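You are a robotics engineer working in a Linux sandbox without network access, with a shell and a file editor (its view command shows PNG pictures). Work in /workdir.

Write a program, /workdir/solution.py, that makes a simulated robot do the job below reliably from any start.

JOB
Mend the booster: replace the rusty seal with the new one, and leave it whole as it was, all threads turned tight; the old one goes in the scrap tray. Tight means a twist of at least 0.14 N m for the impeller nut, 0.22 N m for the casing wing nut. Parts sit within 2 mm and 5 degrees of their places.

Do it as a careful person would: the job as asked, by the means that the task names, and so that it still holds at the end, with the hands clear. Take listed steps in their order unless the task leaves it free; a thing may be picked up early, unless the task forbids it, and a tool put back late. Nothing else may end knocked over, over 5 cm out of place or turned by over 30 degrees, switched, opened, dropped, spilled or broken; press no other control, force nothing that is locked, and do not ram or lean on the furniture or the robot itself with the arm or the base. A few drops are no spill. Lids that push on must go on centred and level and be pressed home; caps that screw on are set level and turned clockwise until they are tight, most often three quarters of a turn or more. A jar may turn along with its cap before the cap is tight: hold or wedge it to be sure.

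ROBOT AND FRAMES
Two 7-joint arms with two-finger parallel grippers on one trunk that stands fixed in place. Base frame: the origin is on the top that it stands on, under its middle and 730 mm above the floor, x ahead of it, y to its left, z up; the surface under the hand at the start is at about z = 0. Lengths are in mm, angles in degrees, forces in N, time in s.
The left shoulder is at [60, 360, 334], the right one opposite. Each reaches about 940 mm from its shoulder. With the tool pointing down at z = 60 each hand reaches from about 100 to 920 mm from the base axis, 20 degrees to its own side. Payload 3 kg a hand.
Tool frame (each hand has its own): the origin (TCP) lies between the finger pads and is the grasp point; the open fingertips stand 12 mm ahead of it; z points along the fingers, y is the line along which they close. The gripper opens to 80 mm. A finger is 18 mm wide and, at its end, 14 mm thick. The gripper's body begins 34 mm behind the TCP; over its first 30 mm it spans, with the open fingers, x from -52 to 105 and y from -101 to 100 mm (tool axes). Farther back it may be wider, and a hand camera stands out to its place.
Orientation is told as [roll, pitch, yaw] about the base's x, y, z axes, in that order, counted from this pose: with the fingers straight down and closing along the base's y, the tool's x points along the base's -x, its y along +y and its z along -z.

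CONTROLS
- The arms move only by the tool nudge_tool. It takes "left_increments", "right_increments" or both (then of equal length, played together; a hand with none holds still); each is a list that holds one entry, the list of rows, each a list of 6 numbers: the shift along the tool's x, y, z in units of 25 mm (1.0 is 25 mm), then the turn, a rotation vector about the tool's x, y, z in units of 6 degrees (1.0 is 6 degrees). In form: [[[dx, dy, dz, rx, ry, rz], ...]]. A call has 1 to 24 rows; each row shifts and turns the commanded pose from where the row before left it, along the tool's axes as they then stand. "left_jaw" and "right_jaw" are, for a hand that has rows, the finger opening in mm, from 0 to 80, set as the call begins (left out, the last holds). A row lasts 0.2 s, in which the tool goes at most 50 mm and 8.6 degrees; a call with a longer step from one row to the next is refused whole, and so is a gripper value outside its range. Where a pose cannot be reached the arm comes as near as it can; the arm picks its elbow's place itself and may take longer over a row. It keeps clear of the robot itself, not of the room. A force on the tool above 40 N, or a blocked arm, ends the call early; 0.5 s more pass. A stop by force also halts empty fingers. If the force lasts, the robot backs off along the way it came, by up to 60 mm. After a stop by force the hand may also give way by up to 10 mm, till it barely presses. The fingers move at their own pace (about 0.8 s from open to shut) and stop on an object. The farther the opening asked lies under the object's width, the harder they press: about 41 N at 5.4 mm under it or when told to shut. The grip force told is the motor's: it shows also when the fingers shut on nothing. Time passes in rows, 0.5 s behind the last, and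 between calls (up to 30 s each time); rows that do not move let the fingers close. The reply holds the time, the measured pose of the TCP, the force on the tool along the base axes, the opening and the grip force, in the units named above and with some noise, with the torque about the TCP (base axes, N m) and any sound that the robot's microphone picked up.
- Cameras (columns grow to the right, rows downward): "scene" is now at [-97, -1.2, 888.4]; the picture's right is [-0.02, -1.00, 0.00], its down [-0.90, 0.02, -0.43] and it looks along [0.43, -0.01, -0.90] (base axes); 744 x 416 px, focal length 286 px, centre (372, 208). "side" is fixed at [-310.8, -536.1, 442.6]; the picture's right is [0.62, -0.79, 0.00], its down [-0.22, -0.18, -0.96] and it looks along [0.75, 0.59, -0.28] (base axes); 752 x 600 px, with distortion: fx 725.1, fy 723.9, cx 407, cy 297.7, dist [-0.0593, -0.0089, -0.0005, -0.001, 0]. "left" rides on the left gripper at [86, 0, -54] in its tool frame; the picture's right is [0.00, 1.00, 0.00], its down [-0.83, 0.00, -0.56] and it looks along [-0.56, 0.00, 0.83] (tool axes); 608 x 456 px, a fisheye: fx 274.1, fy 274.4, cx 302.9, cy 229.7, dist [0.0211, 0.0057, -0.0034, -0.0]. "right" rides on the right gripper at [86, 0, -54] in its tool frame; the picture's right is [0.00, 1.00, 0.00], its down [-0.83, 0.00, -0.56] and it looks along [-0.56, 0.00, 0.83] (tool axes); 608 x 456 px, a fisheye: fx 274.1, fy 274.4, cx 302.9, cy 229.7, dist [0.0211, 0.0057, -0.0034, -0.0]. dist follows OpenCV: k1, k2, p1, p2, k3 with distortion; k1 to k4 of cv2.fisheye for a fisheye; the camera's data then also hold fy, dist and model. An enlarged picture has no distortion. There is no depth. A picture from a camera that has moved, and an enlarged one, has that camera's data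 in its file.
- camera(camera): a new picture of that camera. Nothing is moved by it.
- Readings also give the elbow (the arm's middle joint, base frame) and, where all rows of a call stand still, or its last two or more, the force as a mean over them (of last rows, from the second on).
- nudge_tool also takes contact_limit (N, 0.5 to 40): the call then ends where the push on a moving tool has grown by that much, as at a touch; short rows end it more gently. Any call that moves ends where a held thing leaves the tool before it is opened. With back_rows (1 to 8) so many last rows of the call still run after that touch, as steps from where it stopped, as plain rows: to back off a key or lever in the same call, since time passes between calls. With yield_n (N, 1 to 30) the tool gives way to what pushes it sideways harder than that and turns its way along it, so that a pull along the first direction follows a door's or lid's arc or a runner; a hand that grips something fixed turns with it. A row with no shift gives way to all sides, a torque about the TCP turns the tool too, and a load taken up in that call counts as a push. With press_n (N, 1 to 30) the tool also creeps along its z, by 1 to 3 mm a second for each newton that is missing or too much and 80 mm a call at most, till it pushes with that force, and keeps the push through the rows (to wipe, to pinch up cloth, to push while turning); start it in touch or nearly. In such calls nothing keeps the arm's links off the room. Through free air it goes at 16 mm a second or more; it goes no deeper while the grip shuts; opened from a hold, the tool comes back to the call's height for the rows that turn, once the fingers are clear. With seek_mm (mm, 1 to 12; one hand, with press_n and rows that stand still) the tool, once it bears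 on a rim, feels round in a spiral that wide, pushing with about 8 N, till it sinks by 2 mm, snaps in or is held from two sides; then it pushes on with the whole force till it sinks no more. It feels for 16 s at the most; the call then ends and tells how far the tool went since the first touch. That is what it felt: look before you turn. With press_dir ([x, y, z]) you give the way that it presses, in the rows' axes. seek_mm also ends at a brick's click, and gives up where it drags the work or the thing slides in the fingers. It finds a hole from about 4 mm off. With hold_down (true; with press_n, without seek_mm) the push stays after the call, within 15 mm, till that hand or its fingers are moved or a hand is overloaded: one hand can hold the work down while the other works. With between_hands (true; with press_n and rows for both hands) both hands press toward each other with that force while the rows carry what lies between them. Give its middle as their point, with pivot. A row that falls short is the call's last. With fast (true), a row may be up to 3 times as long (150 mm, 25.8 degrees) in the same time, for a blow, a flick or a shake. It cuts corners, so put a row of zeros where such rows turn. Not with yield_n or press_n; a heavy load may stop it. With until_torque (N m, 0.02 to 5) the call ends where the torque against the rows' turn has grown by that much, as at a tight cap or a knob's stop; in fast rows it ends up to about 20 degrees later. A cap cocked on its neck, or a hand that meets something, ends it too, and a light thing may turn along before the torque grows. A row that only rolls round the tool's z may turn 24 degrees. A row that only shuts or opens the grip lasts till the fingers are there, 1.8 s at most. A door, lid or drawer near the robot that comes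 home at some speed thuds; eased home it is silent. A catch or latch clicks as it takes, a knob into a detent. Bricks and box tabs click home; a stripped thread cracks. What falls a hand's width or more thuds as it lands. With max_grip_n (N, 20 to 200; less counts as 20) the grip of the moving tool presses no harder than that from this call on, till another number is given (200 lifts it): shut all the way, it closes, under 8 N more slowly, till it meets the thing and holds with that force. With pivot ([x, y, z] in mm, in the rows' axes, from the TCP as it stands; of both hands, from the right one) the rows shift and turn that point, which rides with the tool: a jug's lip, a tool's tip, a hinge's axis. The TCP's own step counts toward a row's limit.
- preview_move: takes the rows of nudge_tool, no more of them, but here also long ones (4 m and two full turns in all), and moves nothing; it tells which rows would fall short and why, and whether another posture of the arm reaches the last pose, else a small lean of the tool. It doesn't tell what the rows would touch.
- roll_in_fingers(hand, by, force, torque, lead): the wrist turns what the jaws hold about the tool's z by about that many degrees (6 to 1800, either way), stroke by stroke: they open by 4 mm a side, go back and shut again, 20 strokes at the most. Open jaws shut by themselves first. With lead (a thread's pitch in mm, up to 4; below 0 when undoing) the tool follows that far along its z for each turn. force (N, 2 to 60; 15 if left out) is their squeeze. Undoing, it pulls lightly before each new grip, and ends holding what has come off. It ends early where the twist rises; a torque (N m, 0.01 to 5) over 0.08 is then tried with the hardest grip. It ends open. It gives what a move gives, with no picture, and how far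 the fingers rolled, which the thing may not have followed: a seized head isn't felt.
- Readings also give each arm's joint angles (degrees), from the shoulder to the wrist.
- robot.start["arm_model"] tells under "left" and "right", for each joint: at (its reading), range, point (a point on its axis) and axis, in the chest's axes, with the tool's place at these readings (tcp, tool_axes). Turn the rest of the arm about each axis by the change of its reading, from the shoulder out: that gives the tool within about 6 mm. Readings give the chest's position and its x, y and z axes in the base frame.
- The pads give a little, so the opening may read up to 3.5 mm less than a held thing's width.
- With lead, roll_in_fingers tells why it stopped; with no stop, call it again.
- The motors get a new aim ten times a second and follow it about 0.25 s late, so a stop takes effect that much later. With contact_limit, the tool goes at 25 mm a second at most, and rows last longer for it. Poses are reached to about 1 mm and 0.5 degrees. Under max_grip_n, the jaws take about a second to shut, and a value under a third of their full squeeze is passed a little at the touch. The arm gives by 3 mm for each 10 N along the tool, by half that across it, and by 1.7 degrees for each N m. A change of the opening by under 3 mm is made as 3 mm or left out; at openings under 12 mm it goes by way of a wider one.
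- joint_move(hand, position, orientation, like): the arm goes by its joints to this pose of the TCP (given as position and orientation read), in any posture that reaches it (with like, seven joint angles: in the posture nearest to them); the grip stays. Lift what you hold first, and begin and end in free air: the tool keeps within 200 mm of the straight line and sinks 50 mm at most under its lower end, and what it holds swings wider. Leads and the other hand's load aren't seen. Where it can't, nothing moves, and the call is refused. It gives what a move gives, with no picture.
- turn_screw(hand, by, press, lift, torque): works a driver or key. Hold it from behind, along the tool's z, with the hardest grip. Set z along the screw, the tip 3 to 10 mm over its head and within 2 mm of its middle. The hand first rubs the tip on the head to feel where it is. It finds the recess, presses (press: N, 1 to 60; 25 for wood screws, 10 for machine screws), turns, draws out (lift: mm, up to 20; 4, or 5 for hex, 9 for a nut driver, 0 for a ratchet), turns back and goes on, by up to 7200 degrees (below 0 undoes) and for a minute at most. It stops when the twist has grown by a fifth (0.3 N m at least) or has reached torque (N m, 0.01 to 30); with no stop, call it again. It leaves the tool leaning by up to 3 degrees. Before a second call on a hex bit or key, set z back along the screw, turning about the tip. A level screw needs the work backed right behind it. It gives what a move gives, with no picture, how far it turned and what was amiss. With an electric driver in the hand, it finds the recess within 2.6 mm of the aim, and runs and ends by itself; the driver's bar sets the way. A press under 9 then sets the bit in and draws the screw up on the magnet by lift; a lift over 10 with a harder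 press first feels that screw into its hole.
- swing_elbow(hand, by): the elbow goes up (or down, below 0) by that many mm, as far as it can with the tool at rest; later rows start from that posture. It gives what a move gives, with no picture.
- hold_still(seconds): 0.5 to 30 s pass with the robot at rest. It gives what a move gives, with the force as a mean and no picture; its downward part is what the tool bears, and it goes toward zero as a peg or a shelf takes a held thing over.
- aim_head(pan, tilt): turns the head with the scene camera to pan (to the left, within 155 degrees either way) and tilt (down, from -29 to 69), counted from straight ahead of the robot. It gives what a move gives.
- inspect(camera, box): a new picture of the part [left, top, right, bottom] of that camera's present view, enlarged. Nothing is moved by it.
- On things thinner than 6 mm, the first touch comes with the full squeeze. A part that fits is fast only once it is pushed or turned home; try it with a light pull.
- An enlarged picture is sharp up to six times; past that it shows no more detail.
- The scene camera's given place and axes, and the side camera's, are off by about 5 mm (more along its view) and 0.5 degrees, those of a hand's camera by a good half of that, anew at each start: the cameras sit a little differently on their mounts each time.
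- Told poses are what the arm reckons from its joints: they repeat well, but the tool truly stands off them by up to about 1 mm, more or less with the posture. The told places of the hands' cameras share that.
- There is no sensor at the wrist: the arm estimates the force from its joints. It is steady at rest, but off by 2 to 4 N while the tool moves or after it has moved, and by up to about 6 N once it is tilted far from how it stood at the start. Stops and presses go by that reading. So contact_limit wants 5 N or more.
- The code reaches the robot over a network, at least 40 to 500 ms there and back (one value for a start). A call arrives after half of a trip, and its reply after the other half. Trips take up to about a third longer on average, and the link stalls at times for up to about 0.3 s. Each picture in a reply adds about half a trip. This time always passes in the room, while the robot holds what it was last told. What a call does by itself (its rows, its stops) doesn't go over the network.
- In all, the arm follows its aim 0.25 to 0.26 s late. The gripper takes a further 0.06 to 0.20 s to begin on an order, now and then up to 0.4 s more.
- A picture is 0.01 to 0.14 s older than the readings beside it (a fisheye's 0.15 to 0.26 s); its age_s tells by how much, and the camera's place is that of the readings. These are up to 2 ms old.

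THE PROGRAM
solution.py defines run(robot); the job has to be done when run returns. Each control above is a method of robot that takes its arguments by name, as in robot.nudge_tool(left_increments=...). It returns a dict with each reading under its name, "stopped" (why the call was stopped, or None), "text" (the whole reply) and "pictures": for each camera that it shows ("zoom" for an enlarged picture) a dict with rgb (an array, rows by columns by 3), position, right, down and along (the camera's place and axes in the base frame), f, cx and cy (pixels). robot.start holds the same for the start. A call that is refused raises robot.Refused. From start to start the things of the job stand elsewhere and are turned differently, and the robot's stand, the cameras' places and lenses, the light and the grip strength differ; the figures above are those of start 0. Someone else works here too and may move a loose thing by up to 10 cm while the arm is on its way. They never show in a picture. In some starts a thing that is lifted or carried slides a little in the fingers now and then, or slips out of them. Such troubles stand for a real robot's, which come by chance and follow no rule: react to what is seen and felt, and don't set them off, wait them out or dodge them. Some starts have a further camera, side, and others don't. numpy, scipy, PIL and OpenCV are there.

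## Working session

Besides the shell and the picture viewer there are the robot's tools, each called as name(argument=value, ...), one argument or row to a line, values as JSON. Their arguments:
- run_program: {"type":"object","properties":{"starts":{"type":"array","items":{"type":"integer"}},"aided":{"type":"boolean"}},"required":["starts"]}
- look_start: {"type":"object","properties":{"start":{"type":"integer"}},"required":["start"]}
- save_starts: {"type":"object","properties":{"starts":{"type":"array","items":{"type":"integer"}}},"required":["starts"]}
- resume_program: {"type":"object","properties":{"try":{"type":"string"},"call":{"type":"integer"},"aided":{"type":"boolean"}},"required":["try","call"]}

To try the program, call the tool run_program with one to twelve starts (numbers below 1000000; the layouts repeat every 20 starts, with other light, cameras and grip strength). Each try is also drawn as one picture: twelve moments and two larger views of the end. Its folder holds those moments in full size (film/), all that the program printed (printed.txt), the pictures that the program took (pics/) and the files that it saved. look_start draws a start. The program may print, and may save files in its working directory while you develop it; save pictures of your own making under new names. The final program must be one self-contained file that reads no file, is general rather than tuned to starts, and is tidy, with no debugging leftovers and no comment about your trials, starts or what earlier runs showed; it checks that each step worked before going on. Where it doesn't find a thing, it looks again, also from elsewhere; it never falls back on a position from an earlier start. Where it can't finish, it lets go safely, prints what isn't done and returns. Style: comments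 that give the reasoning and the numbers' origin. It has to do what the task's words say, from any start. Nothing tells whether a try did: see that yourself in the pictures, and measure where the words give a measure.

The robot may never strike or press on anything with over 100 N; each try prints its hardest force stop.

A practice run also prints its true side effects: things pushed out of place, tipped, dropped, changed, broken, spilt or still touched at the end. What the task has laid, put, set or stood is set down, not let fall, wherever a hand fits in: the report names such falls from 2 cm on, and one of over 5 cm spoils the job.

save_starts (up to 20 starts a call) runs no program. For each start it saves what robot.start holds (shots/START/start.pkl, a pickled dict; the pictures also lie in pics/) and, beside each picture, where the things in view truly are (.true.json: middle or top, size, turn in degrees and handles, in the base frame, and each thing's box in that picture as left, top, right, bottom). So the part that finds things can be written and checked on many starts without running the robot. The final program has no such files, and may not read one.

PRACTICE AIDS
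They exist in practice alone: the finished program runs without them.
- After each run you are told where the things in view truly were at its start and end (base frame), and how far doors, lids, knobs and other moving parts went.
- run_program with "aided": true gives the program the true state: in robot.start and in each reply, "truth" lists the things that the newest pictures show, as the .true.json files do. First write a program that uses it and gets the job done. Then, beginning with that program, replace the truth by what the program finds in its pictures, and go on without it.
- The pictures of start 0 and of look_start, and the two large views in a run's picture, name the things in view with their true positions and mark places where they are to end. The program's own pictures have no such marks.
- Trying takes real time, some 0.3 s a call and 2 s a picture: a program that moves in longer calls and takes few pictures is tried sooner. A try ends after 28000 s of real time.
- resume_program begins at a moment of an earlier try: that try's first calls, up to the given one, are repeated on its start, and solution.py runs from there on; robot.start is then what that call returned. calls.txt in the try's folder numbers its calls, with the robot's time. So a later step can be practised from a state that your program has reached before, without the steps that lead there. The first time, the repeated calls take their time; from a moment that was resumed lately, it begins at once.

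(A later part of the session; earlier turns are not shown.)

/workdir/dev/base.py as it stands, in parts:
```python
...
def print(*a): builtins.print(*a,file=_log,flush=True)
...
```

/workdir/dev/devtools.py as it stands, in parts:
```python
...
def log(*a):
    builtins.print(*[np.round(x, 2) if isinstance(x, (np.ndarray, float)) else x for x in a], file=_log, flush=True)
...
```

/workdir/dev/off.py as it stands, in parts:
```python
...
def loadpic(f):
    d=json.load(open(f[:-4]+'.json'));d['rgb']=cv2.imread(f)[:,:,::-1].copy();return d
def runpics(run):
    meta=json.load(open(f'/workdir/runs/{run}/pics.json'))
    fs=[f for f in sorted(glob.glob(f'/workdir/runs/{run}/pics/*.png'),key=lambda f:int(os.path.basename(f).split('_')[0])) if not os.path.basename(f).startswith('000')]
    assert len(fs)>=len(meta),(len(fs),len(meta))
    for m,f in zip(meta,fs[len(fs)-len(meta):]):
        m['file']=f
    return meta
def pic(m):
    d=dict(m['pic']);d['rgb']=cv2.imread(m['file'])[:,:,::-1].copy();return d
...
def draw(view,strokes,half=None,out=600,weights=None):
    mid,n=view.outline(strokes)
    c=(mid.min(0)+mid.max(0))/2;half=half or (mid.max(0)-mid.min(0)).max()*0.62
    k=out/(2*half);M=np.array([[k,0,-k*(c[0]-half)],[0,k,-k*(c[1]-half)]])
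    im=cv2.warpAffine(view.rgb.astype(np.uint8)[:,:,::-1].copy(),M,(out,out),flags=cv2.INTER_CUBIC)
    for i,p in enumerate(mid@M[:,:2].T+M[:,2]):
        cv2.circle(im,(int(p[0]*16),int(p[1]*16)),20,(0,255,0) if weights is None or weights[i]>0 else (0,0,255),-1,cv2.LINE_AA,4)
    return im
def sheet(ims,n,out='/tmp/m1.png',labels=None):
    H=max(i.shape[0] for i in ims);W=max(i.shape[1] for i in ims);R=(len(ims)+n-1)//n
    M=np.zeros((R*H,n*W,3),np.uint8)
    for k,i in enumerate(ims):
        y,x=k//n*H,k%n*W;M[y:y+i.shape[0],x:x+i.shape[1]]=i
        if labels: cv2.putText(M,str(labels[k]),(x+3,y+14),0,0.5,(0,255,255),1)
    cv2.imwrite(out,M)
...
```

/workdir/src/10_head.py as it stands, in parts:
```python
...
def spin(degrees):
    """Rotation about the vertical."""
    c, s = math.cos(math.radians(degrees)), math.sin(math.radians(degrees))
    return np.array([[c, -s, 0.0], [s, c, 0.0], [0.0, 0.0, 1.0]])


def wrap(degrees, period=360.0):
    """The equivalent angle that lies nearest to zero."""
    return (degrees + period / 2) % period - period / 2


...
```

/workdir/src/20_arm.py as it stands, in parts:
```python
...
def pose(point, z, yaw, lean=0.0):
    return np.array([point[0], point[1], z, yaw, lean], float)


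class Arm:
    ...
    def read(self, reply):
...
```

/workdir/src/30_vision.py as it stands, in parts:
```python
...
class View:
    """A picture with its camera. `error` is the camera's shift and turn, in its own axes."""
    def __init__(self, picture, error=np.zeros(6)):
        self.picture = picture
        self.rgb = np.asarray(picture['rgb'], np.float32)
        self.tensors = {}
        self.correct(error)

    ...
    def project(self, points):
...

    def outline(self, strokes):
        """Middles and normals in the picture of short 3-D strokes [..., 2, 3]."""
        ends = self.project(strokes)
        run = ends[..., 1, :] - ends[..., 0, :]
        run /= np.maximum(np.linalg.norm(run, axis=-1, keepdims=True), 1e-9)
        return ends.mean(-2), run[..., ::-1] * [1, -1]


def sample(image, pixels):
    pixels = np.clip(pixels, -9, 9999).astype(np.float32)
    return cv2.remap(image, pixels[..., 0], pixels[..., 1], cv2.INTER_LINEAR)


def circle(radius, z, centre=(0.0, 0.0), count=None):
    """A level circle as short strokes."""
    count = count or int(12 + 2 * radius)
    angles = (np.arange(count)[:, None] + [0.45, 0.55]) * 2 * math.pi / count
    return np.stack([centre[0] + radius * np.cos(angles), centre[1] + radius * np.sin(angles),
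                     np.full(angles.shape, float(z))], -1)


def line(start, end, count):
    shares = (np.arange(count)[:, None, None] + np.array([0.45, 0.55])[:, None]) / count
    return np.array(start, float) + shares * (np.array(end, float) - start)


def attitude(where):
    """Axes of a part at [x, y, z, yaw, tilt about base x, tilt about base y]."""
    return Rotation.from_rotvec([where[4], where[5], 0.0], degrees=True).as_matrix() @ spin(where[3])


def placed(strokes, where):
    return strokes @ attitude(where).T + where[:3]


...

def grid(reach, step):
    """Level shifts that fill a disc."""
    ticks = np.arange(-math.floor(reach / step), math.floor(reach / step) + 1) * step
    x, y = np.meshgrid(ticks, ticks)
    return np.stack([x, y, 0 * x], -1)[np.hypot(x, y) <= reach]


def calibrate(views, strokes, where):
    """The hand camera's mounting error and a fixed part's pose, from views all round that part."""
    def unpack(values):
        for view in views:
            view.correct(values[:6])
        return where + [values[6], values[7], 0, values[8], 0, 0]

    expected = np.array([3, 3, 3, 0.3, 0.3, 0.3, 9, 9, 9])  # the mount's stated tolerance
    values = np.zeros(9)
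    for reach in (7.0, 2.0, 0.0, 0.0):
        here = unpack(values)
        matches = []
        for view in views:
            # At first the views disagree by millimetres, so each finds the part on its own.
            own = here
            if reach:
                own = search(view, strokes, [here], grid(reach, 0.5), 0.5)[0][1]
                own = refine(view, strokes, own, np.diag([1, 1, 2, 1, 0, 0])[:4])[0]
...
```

View /tmp/m1.png

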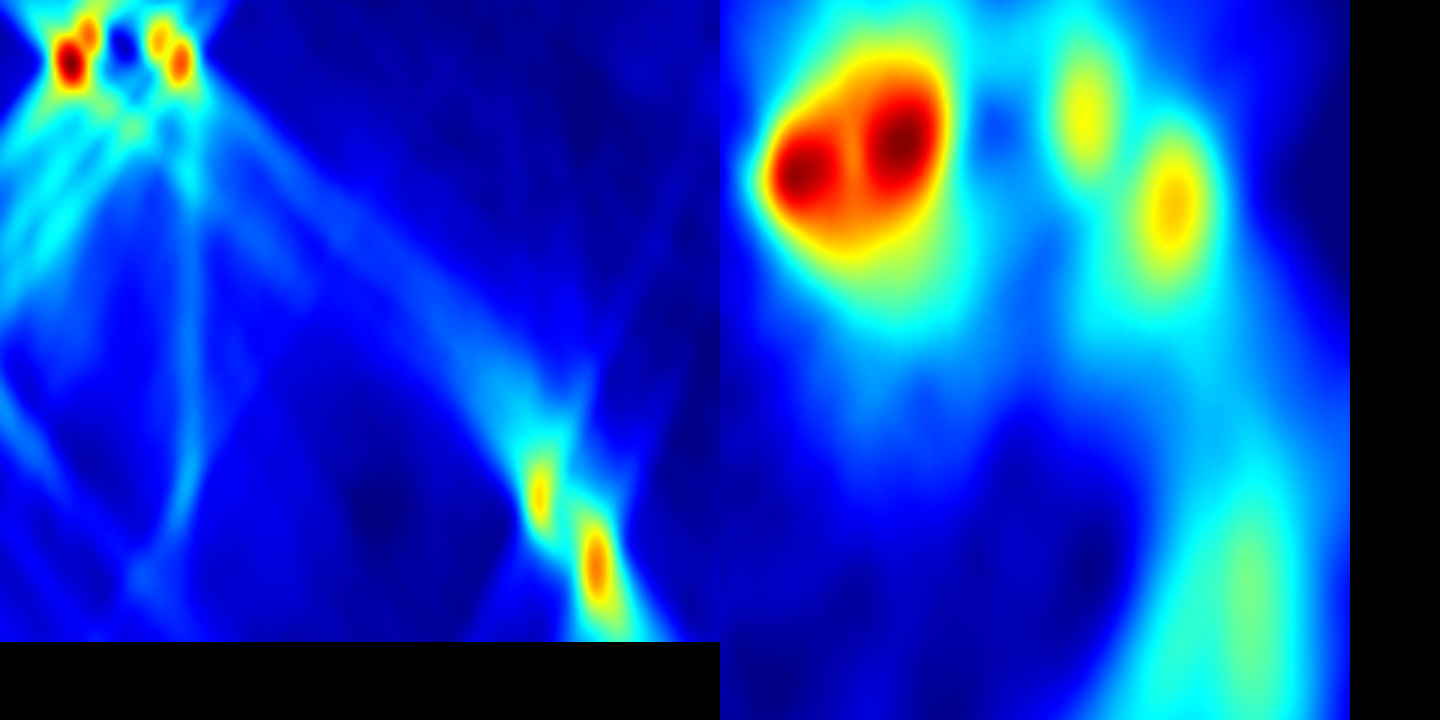

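```bash
cd /workdir; cat >> dev/off.py <<'E'
def T0(s):
    d={}
    for t in json.load(open(f'/workdir/shots/{s%20}/pics/000_scene.true.json'))['things']: d.setdefault(t['name'],t)
    return d
E
cat > /tmp/a.py <<'E'
exec(open('/workdir/dev/off.py').read())
ims=[]
for s in (0,3,16,15):
    M=runpics(f'010_start{s}');lf=T0(s)['booster pump leaflet']
    v=View(pic(M[0]))
    c=[(-96.5,-210,0),(-96.5,210,0),(92,210,265),(92,-210,265)]
    mod=np.concatenate([line(c[i],c[(i+1)%4],30) for i in range(4)])
    ims.append(draw(v,placed(mod,np.array([*lf['centre'][:2],0,lf['yaw']+90,0,0])),out=500))
for s in (0,4,7,11,12,15,16,18):
    M=runpics(f'010_start{s}');ims.append(cv2.resize(cv2.imread(M[2]['file']),None,fx=.82,fy=.82))
sheet(ims,4)
E
python3 /tmp/a.py
```

```text
(no output)
```

View /tmp/m1.png

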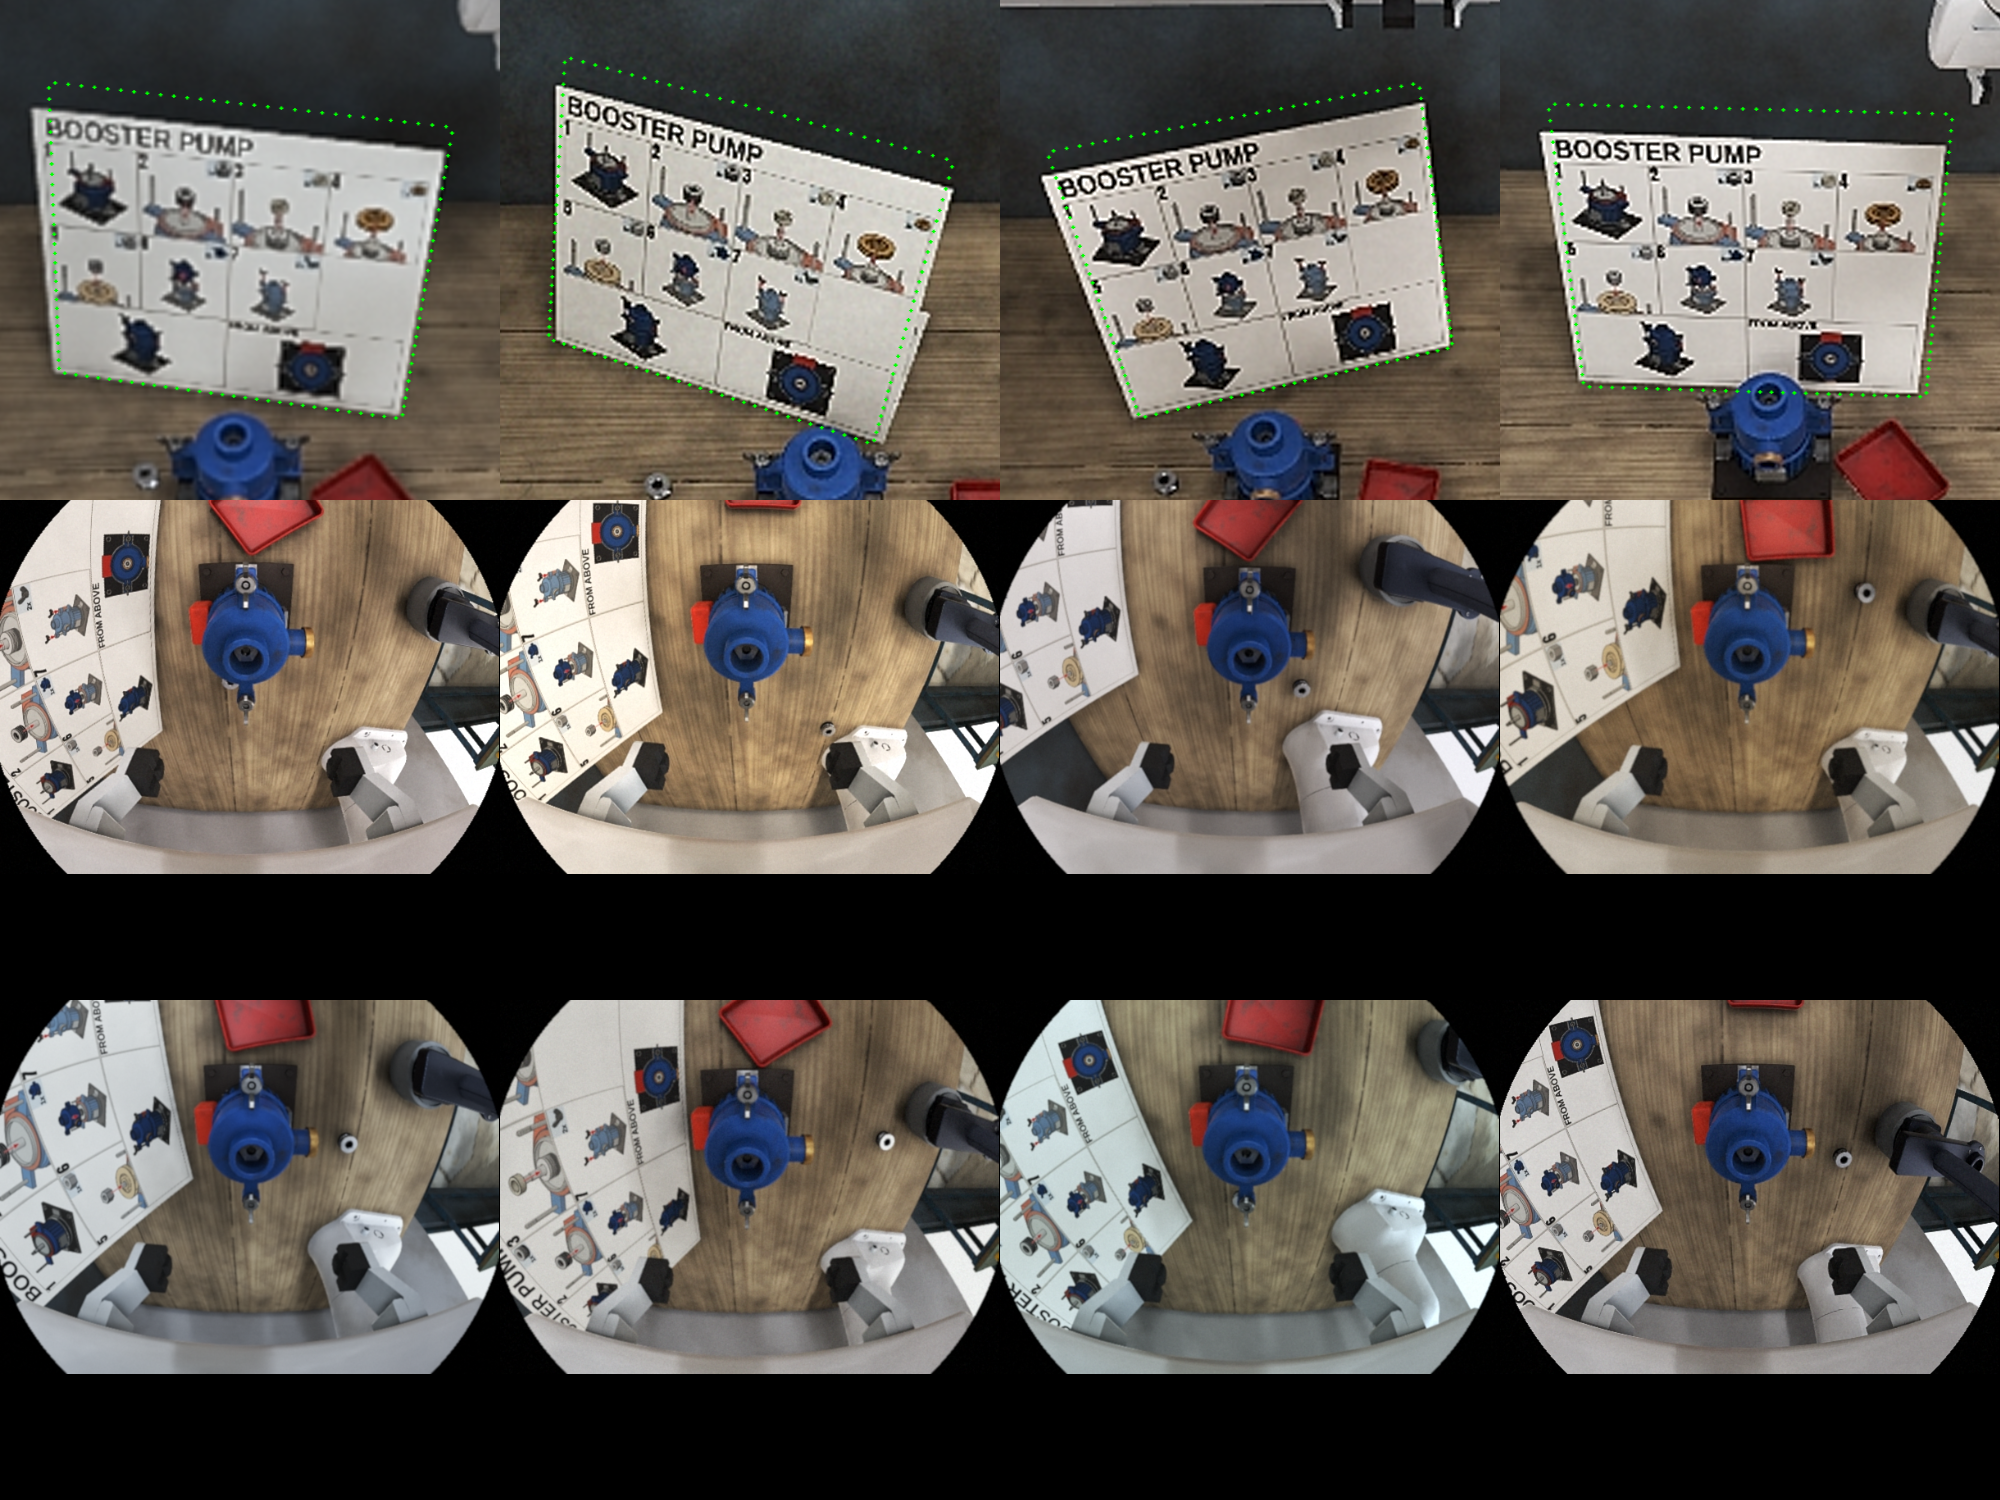

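```bash
cd /workdir; python3 - <<'E'
s=open('src/30_vision.py').read()
s=s.replace('''    def outline(self, strokes):''','''    def paint(self, colour):
        """A map from 0 to 1 of one colour, judged against the bench's wood so that the cast drops out."""
        if not self.paints:
            logs = np.log(cv2.GaussianBlur(self.rgb, (0, 0), 0.7) + 8)
            warm, ruddy, light = logs[..., 0] - logs[..., 2], logs[..., 0] - logs[..., 1], logs.mean(2)
            wood = (warm > 0.18) & (warm < 0.75) & (abs(ruddy - warm / 2) < 0.14) & (abs(light - 4.6) < 0.6)
            for tint, usual in ((warm, 0.4), (ruddy, 0.2), (light, 4.6)):
                tint -= np.median(tint[wood]) if wood.mean() > 0.03 else usual

            def ramp(values, start, end):
                return np.clip((values - start) / (end - start), 0, 1)

            # Against wood, log(R/B) is -1.4 on the pump, -0.35 on grey and white and +0.6 on brass;
            # log(R/G) is +0.9 on the tray.
            blue, red = ramp(warm, -0.7, -1.1), ramp(ruddy, 0.35, 0.65)
            grey = ramp(warm, -0.1, -0.25) * (1 - blue)
            brass = ramp(warm, 0.2, 0.45) * (1 - red)
            self.paints = {'blue': blue, 'red': red, 'grey': grey, 'brass': brass,
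                           'white': grey * ramp(light, 0.1, 0.35),
                           'wood': (1 - blue) * (1 - red) * (1 - grey) * (1 - brass)}
        return self.paints[colour]

    def outline(self, strokes):''')
s=s.replace("self.tensors = {}\n","self.tensors, self.paints = {}, {}\n")
s=s.replace('''def circle(radius, z, centre=(0.0, 0.0), count=None):
    """A level circle as short strokes."""
    count = count or int(12 + 2 * radius)
    angles = (np.arange(count)[:, None] + [0.45, 0.55]) * 2 * math.pi / count
''','''def circle(radius, z, centre=(0.0, 0.0), count=None, arc=(0, 360)):
    """A level circle, or an arc of it, as short strokes."""
    count = count or int(min(16 + 2 * radius, 56) * (arc[1] - arc[0]) / 360)
    angles = np.radians(arc[0] + (np.arange(count)[:, None] + [0.45, 0.55]) * (arc[1] - arc[0]) / count)
''')
s=s.replace('''def attitude(where):''','''def polygon(corners, count):
    return np.concatenate([line(corners[i - 1], corner, count) for i, corner in enumerate(corners)])


def rectangle(half_x, half_y, z, count):
    return polygon([(half_x, half_y, z), (-half_x, half_y, z), (-half_x, -half_y, z),
                    (half_x, -half_y, z)], count)


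def attitude(where):''')
s=s.replace('''def grid(reach, step):''','''def probe(view, patches, yaws, places):
    """Coarse search by colour. `patches` holds (strokes, colour map) pairs that should agree.

    Returns the product of the patches' mean values at the best place, and that pose.
    """
    best = (-1.0, None)
    for yaw in yaws:
        scores = np.ones(len(places))
        for strokes, image in patches:
            points = strokes.mean(1) @ spin(yaw).T
            scores *= np.concatenate([sample(image, view.project(points + part[:, None])).mean(1)
                                      for part in np.array_split(places, 1 + len(places) // 8000)])
        if scores.max() > best[0]:
            best = (float(scores.max()), np.array([*places[scores.argmax()], yaw, 0, 0]))
    return best


def grid(reach, step):''')
s=s.replace("np.array([3, 3, 3, 0.3, 0.3, 0.3, 9, 9, 9])","np.array([3, 3, 5, 0.3, 0.3, 0.3, 9, 9, 9])").replace("for reach in (7.0, 2.0, 0.0, 0.0):","for reach in (12.0, 2.0, 0.0, 0.0):")
open('src/30_vision.py','w').write(s)
E
cat > src/50_coarse.py <<'E'
BENCH = np.array([330.0, 0.0, 0.0])  # middle of the area that both arms can work in


def leaflet_rim(margin):
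    """The leaflet's face, 420 x 306 mm, leaning back 30 degrees; its origin is the middle of its foot."""
    slope = np.array([0.5, 0.0, 0.866])
    low, high, side = -margin * slope, (306 + margin) * slope, np.array([0, 210.0 + margin, 0])
    return polygon([low - side, low + side, high + side, high - side], 9)


def spot_pump(view):
    blue = view.paint('blue')
    patches = [(circle(32, 130), blue), (circle(18, 140), blue), (circle(52, 130), 1 - 0.7 * blue)]
    return probe(view, patches, [0], BENCH + grid(380, 5))


def spot_leaflet(view):
    white = view.paint('white')
    patches = [(leaflet_rim(-12), white), (leaflet_rim(-70), white), (leaflet_rim(20), 1 - white)]
    where = probe(view, patches, range(-60, 61, 6), BENCH + grid(380, 15))[1]
    patches = [(leaflet_rim(-4), white), (leaflet_rim(6), 1 - white)]
    return probe(view, patches, where[3] + np.arange(-6, 7), where[:3] + grid(30, 2))


def spot_tray(view, around=BENCH, reach=380):
    red = view.paint('red')
    patches = [(rectangle(50, 40, 15, 6), red), (rectangle(25, 20, 4, 2), red),
               (rectangle(64, 54, 15, 6), 1 - 0.8 * red)]
    where = probe(view, patches, range(0, 180, 30), around + grid(reach, 8))[1]
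    return probe(view, patches, range(0, 180, 5), where[:3] + grid(14, 2))


E
cat > /tmp/a.py <<'E'
exec(open('/workdir/dev/off.py').read())
import time
for s in range(20):
    v=View(loadpic(f'/workdir/shots/{s}/pics/000_scene.png'));t=T0(s);t0=time.time()
    a,p=spot_pump(v);b,l=spot_leaflet(v);c,r=spot_tray(v)
    P=np.array(t['blue booster casing']['centre'])+[11.3,0,0];lf=t['booster pump leaflet'];tr=t['scrap tray']
    F=np.array(lf['centre'])-spin(lf['yaw']+90)@[96.5,0,0]
    print(s,'pump %.2f'%a,(p[:2]-P[:2]).round(),'leaf %.2f'%b,(l[:2]-F[:2]).round(),l[3]-lf['yaw']-90,'tray %.2f'%c,(r[:2]-tr['top'][:2]).round(),wrap(r[3]-tr['yaw'],180),'%.1fs'%(time.time()-t0))
E
python3 /tmp/a.py
```

```text
0 pump 0.73 [-10.  10.] leaf 0.94 [2. 4.] 1.0 tray 1.00 [1. 5.] 0.0 0.4s
1 pump 0.72 [-14.  -5.] leaf 0.68 [-5. -3.] 0.0 tray 1.00 [-1. -4.] 0.0 0.4s
2 pump 0.70 [-4. 10.] leaf 0.84 [0. 7.] 0.0 tray 1.00 [1. 8.] 0.0 0.4s
3 pump 0.72 [ -9. -10.] leaf 0.88 [ -1. -14.] 1.0 tray 1.00 [  1. -10.] 0.0 0.4s
4 pump 0.71 [-9.  5.] leaf 0.93 [-5. -2.] 0.0 tray 1.00 [-3.  0.] 0.0 0.4s
5 pump 0.78 [ 1. 15.] leaf 0.48 [ 1. 17.] 0.0 tray 1.00 [ 7. 15.] 2.0 0.4s
6 pump 0.76 [-4.  0.] leaf 0.97 [6. 4.] 1.0 tray 1.00 [8. 2.] -2.0 0.4s
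7 pump 0.76 [-5.  5.] leaf 0.85 [-1. -0.] 1.0 tray 1.00 [ 4. -1.] 1.0 0.4s
8 pump 0.73 [-9. 10.] leaf 0.93 [-0.  7.] -1.0 tray 1.00 [-1.  7.] 0.0 0.5s
9 pump 0.73 [-10.   0.] leaf 0.95 [ 1. -1.] 1.0 tray 1.00 [-1.  0.] -3.0 0.5s
10 pump 0.73 [ -4. -10.] leaf 0.89 [ 3. -9.] -1.0 tray 0.99 [ 2. -6.] 1.0 0.4s
11 pump 0.70 [-4.  5.] leaf 0.95 [5. 4.] 0.0 tray 1.00 [2. 3.] -2.0 0.4s
12 pump 0.77 [-5. 10.] leaf 0.97 [2. 7.] -1.0 tray 1.00 [0. 5.] -2.0 0.4s
13 pump 0.78 [-9. -5.] leaf 0.21 [-217.  469.] 66.0 tray 1.00 [-7. -5.] 2.0 0.5s
14 pump 0.75 [-9.  0.] leaf 0.63 [-1. -2.] 0.0 tray 1.00 [ 4. -2.] 1.0 0.4s
15 pump 0.76 [-4.  5.] leaf 0.59 [10.  6.] -1.0 tray 1.00 [5. 5.] -1.0 0.4s
16 pump 0.75 [-10.   5.] leaf 0.97 [2. 4.] 0.0 tray 0.99 [-1.  2.] 1.0 0.4s
17 pump 0.72 [1. 5.] leaf 0.80 [12.  8.] 0.0 tray 1.00 [10.  9.] 0.0 0.4s
18 pump 0.72 [-4.  0.] leaf 0.95 [6. 0.] 0.0 tray 1.00 [3. 2.] 0.0 0.4s
19 pump 0.74 [-15.   5.] leaf 0.91 [-4. -2.] 0.0 tray 1.00 [-5.  2.] 1.0 0.4s
```

```bash
cd /workdir; cat > /tmp/a.py <<'E'
exec(open('/workdir/dev/off.py').read())
ims=[]
for s in (13,5,15,14):
    v=View(loadpic(f'/workdir/shots/{s}/pics/000_scene.png'))
    ims+=[v.rgb[:,:,::-1].astype(np.uint8),cv2.cvtColor((v.paint('white')*255).astype(np.uint8),cv2.COLOR_GRAY2BGR),cv2.cvtColor((v.paint('wood')*255).astype(np.uint8),cv2.COLOR_GRAY2BGR)]
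sheet(ims,3)
E
python3 /tmp/a.py
```

```text
(no output)
```

View /tmp/m1.png

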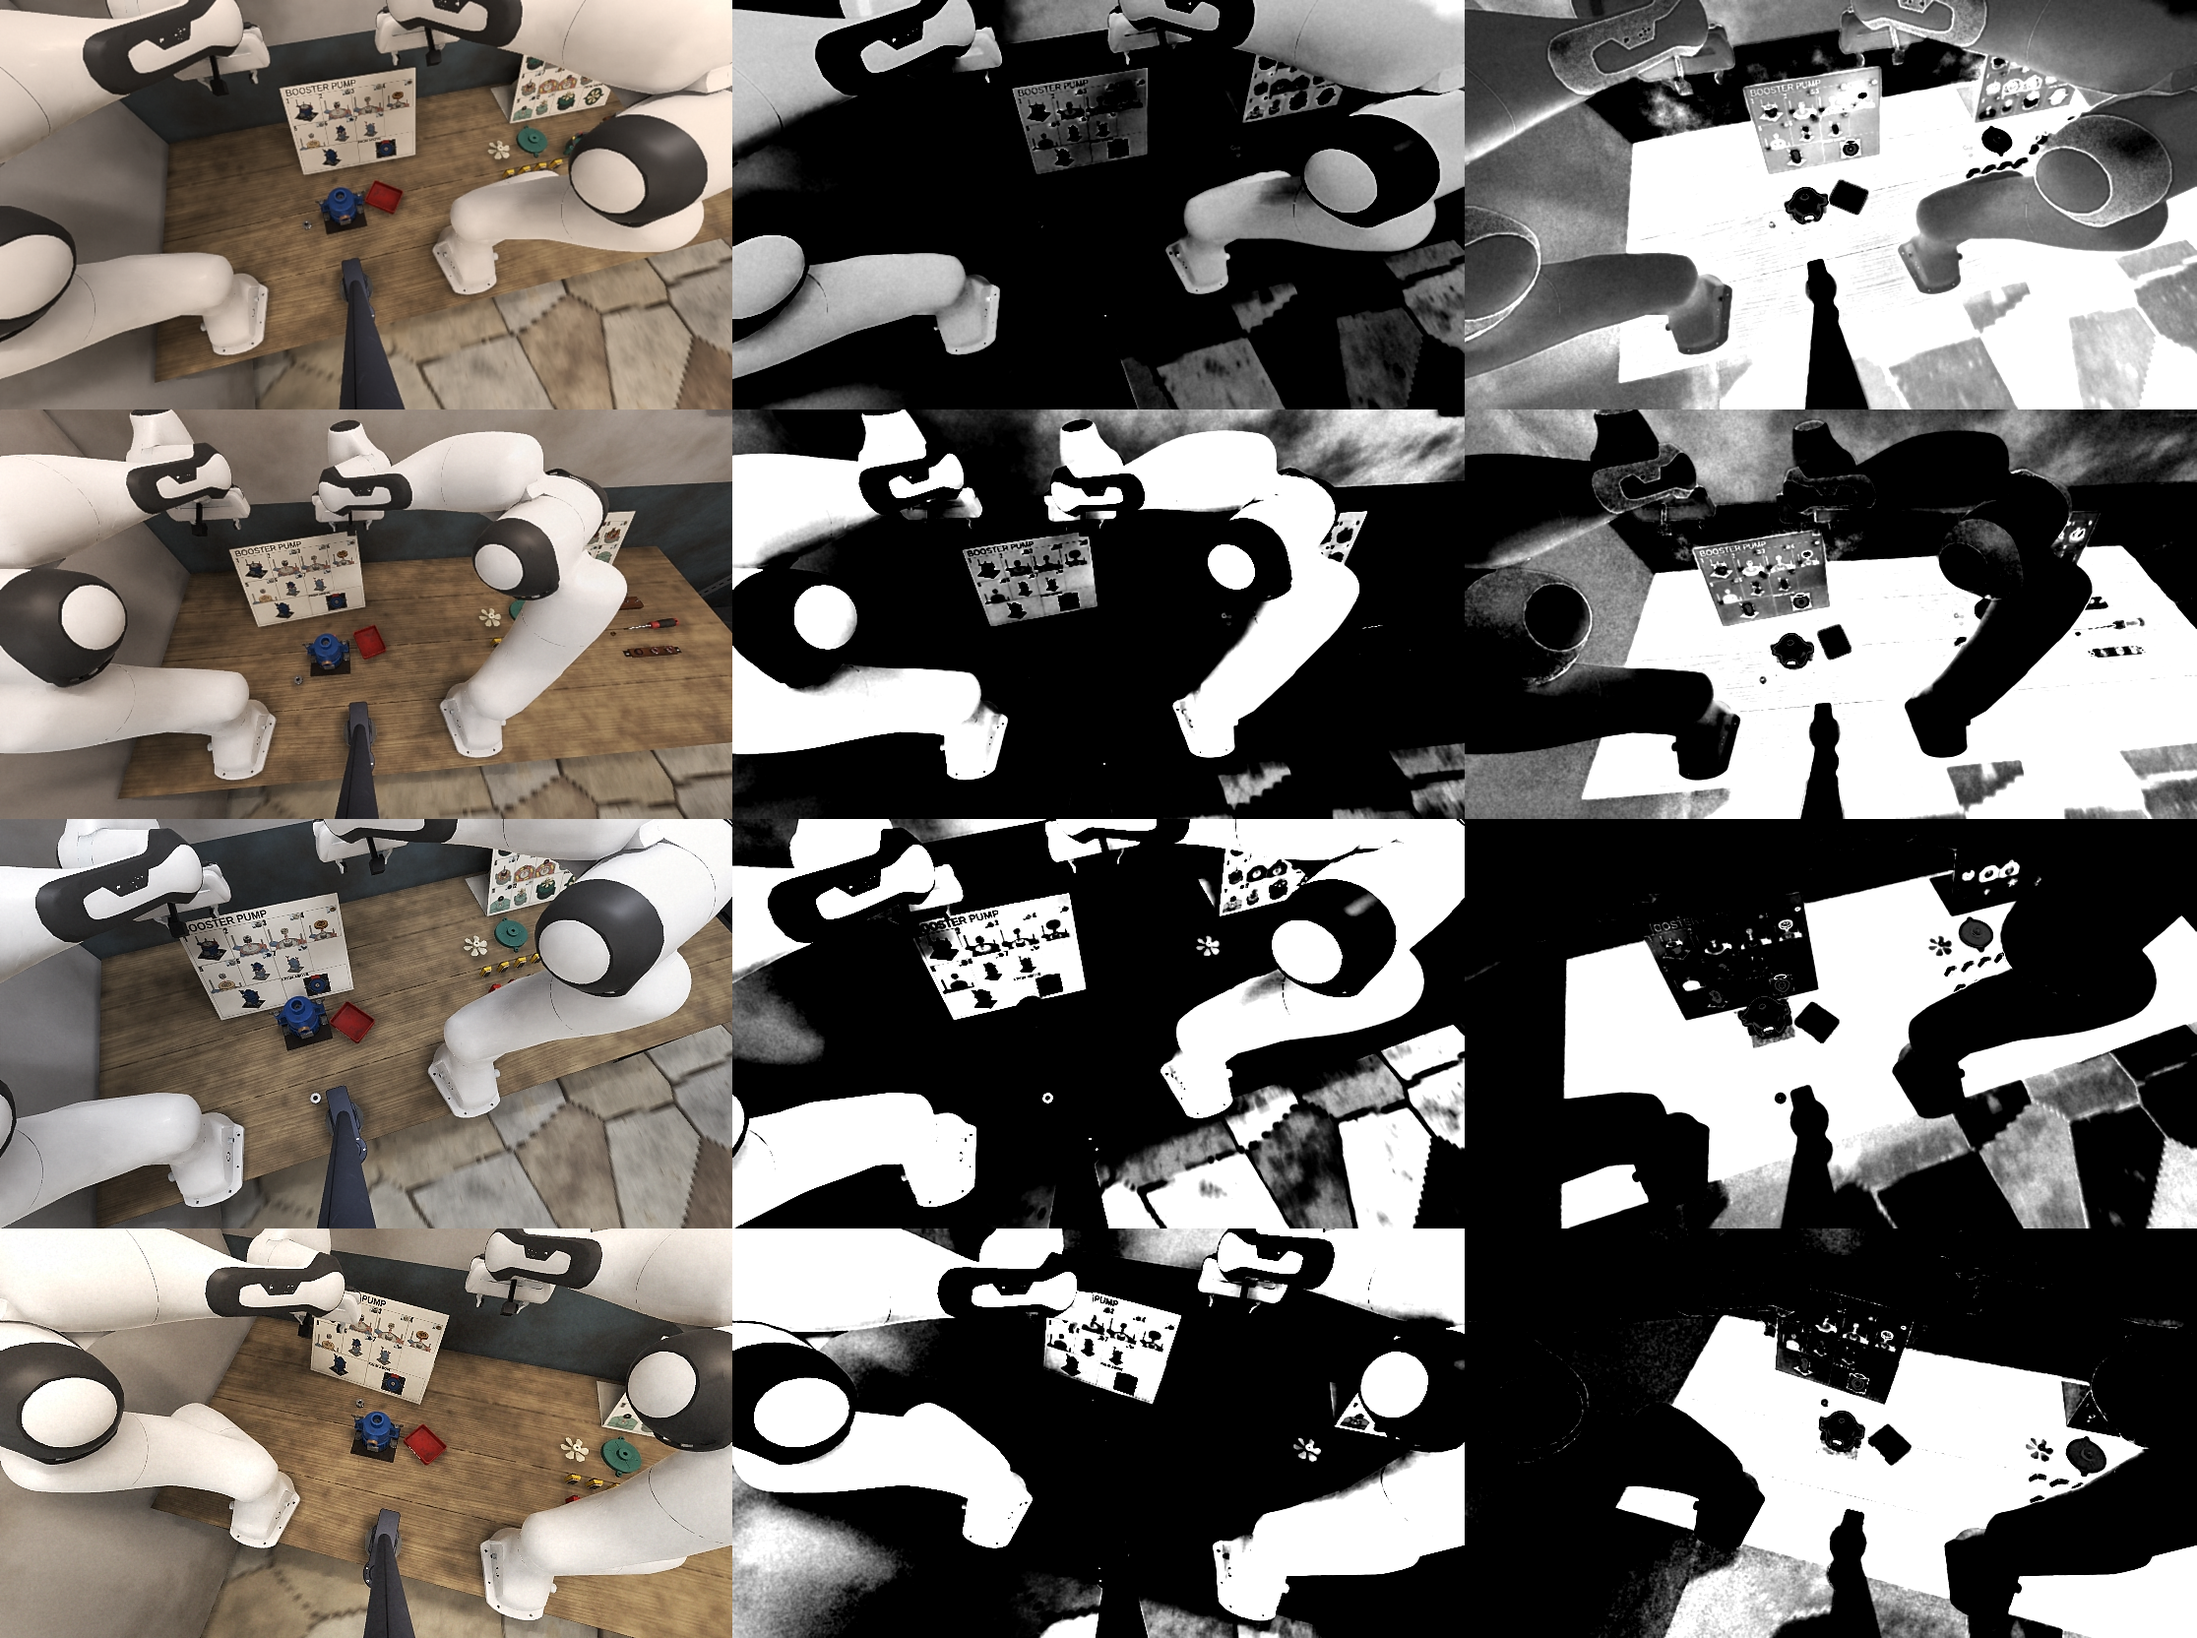

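```bash
cd /workdir && ls && ls src dev runs && cat src/10_head.py src/20_arm.py
```

```text
dev
pics
runs
shots
solution.py
src
start0
dev:
base.py
devtools.py
mont.py
off.py
t10.py
t9.py

runs:
002_start9
003_start9
004_start9
005_start19
005_start9
006_start9
007_start9
008_start9
009_start9
010_start0
010_start11
010_start12
010_start14
010_start15
010_start16
010_start18
010_start3
010_start4
010_start7

src:
10_head.py
20_arm.py
30_vision.py
50_coarse.py
"""Replace the rusty shaft seal of the booster pump.

Lengths are in mm, angles in degrees, forces in N, all in the base frame unless
said otherwise. A hand pose is [x, y, z, yaw, lean].
"""
import math

import cv2
import numpy as np
from scipy.optimize import least_squares
from scipy.spatial.transform import Rotation


class Trouble(Exception):
    """A step can't be finished."""


def spin(degrees):
    """Rotation about the vertical."""
    c, s = math.cos(math.radians(degrees)), math.sin(math.radians(degrees))
    return np.array([[c, -s, 0.0], [s, c, 0.0], [0.0, 0.0, 1.0]])


def wrap(degrees, period=360.0):
    """The equivalent angle that lies nearest to zero."""
    return (degrees + period / 2) % period - period / 2


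def gap(a, b):
    """Distance seen from above."""
    return math.hypot(a[0] - b[0], a[1] - b[1])


# ------------------------------------------------------------------ the arms

DOWN = np.diag([-1.0, 1.0, -1.0])  # tool axes at roll = pitch = yaw = 0
FINGERTIP = 12.4  # the fingertips' lead over the TCP


def tool_axes(yaw, lean=0.0):
    """Tool axes as columns. A positive lean moves the wrist toward the camera's side."""
    return spin(yaw) @ DOWN @ Rotation.from_euler('y', -lean, degrees=True).as_matrix()


def pose(point, z, yaw, lean=0.0):
    return np.array([point[0], point[1], z, yaw, lean], float)


class Arm:
    """One arm. Rows are relative to a commanded pose that can't be read, so it is tracked in `aim`."""

    def __init__(self, robot, side):
        self.robot, self.side = robot, side
        self.shoulder = np.array(robot.start['arm_model'][side]['point'][0][:2])
        self.aim = np.zeros(5)
        self.read(robot.start)
        self.rebase()

    def read(self, reply):
        self.position = np.array(reply[self.side + '_position'], float)
        angles = reply[self.side + '_orientation']
        self.axes = Rotation.from_euler('xyz', angles, degrees=True).as_matrix() @ DOWN
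        self.force = np.array(reply[self.side + '_ft_force'], float)
        self.moment = np.array(reply[self.side + '_moment'], float)
        self.opening = reply[self.side + '_opening']
        self.joints = reply[self.side + '_joint angles']
        self.elbow = np.array(reply[self.side + '_elbow'], float)
        self.stop = reply['stopped'] or ''

    def rebase(self):
        """Take the measured pose for the commanded one: true in free air and after a stop."""
        closing = self.axes[:, 1]
        yaw = math.degrees(math.atan2(-closing[0], closing[1]))
        yaw = self.aim[3] + wrap(yaw - self.aim[3])  # yaw counts on past 180, as the wrist does
        lean = -math.degrees(math.asin(self.axes[2, 0]))
        self.aim = np.array([*self.position, yaw, lean])
        self.aim_axes = self.axes

    def rows_to(self, targets, step):
        """Rows through the poses, at most `step` mm and 8 degrees each (the limit is 8.6)."""
        rows, start, axes, place = [], self.aim, self.aim_axes, self.aim[:3]
        for target in targets:
            change = target - start
            count = max(1, math.ceil(np.linalg.norm(change[:3]) / step),
                        math.ceil(np.linalg.norm(change[3:]) / 7.5))
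            for i in range(1, count + 1):
                there = start + change * i / count
                turned = tool_axes(*there[3:])
                turn = Rotation.from_matrix(axes.T @ turned).as_rotvec(degrees=True)
                rows.append([*(axes.T @ (there[:3] - place) / 25), *(turn / 6)])
                axes, place = turned, there[:3]
            start = target
        return rows

    def play(self, rows, jaw=None, **options):
        """Send rows, 24 to a call. False if they were cut short."""
        if jaw is not None:
            options[self.side + '_jaw'] = float(np.clip(jaw, 0, 80))
        for i in range(0, len(rows), 24):
            options[self.side + '_increments'] = [np.array(rows[i:i + 24], float).tolist()]
            reply = self.robot.nudge_tool(**options)
            self.read(reply)
            if 'out of reach' in reply['text'] and not self.stop:
                self.stop = 'out of reach'
            if self.stop:
                return False
        return True

    def go(self, *targets, step=40.0, rest=0, jaw=None, **options):
        """Move through the poses and stand for `rest` rows. False if stopped on the way."""
        arrived = self.play(self.rows_to(targets, step) + [[0] * 6] * rest, jaw, **options)
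        if arrived:
            self.aim, self.aim_axes = targets[-1].copy(), tool_axes(*targets[-1][3:])
        else:
            self.rebase()
        return arrived

    def raised(self, rise):
        return self.aim + [0, 0, rise, 0, 0]

    def jaws(self, opening):
        if not self.play([[0] * 6], opening):
            self.rebase()

    def can_reach(self, *targets):
        rows = self.rows_to(targets, 45.0)
        if len(rows) > 24:  # the preview takes longer rows, but no more of them
            rows = self.rows_to(targets, 45.0)
        reply = self.robot.preview_move(**{self.side + '_increments': [np.array(rows, float).tolist()]})
        return 'every row is in reach' in reply['text']
```

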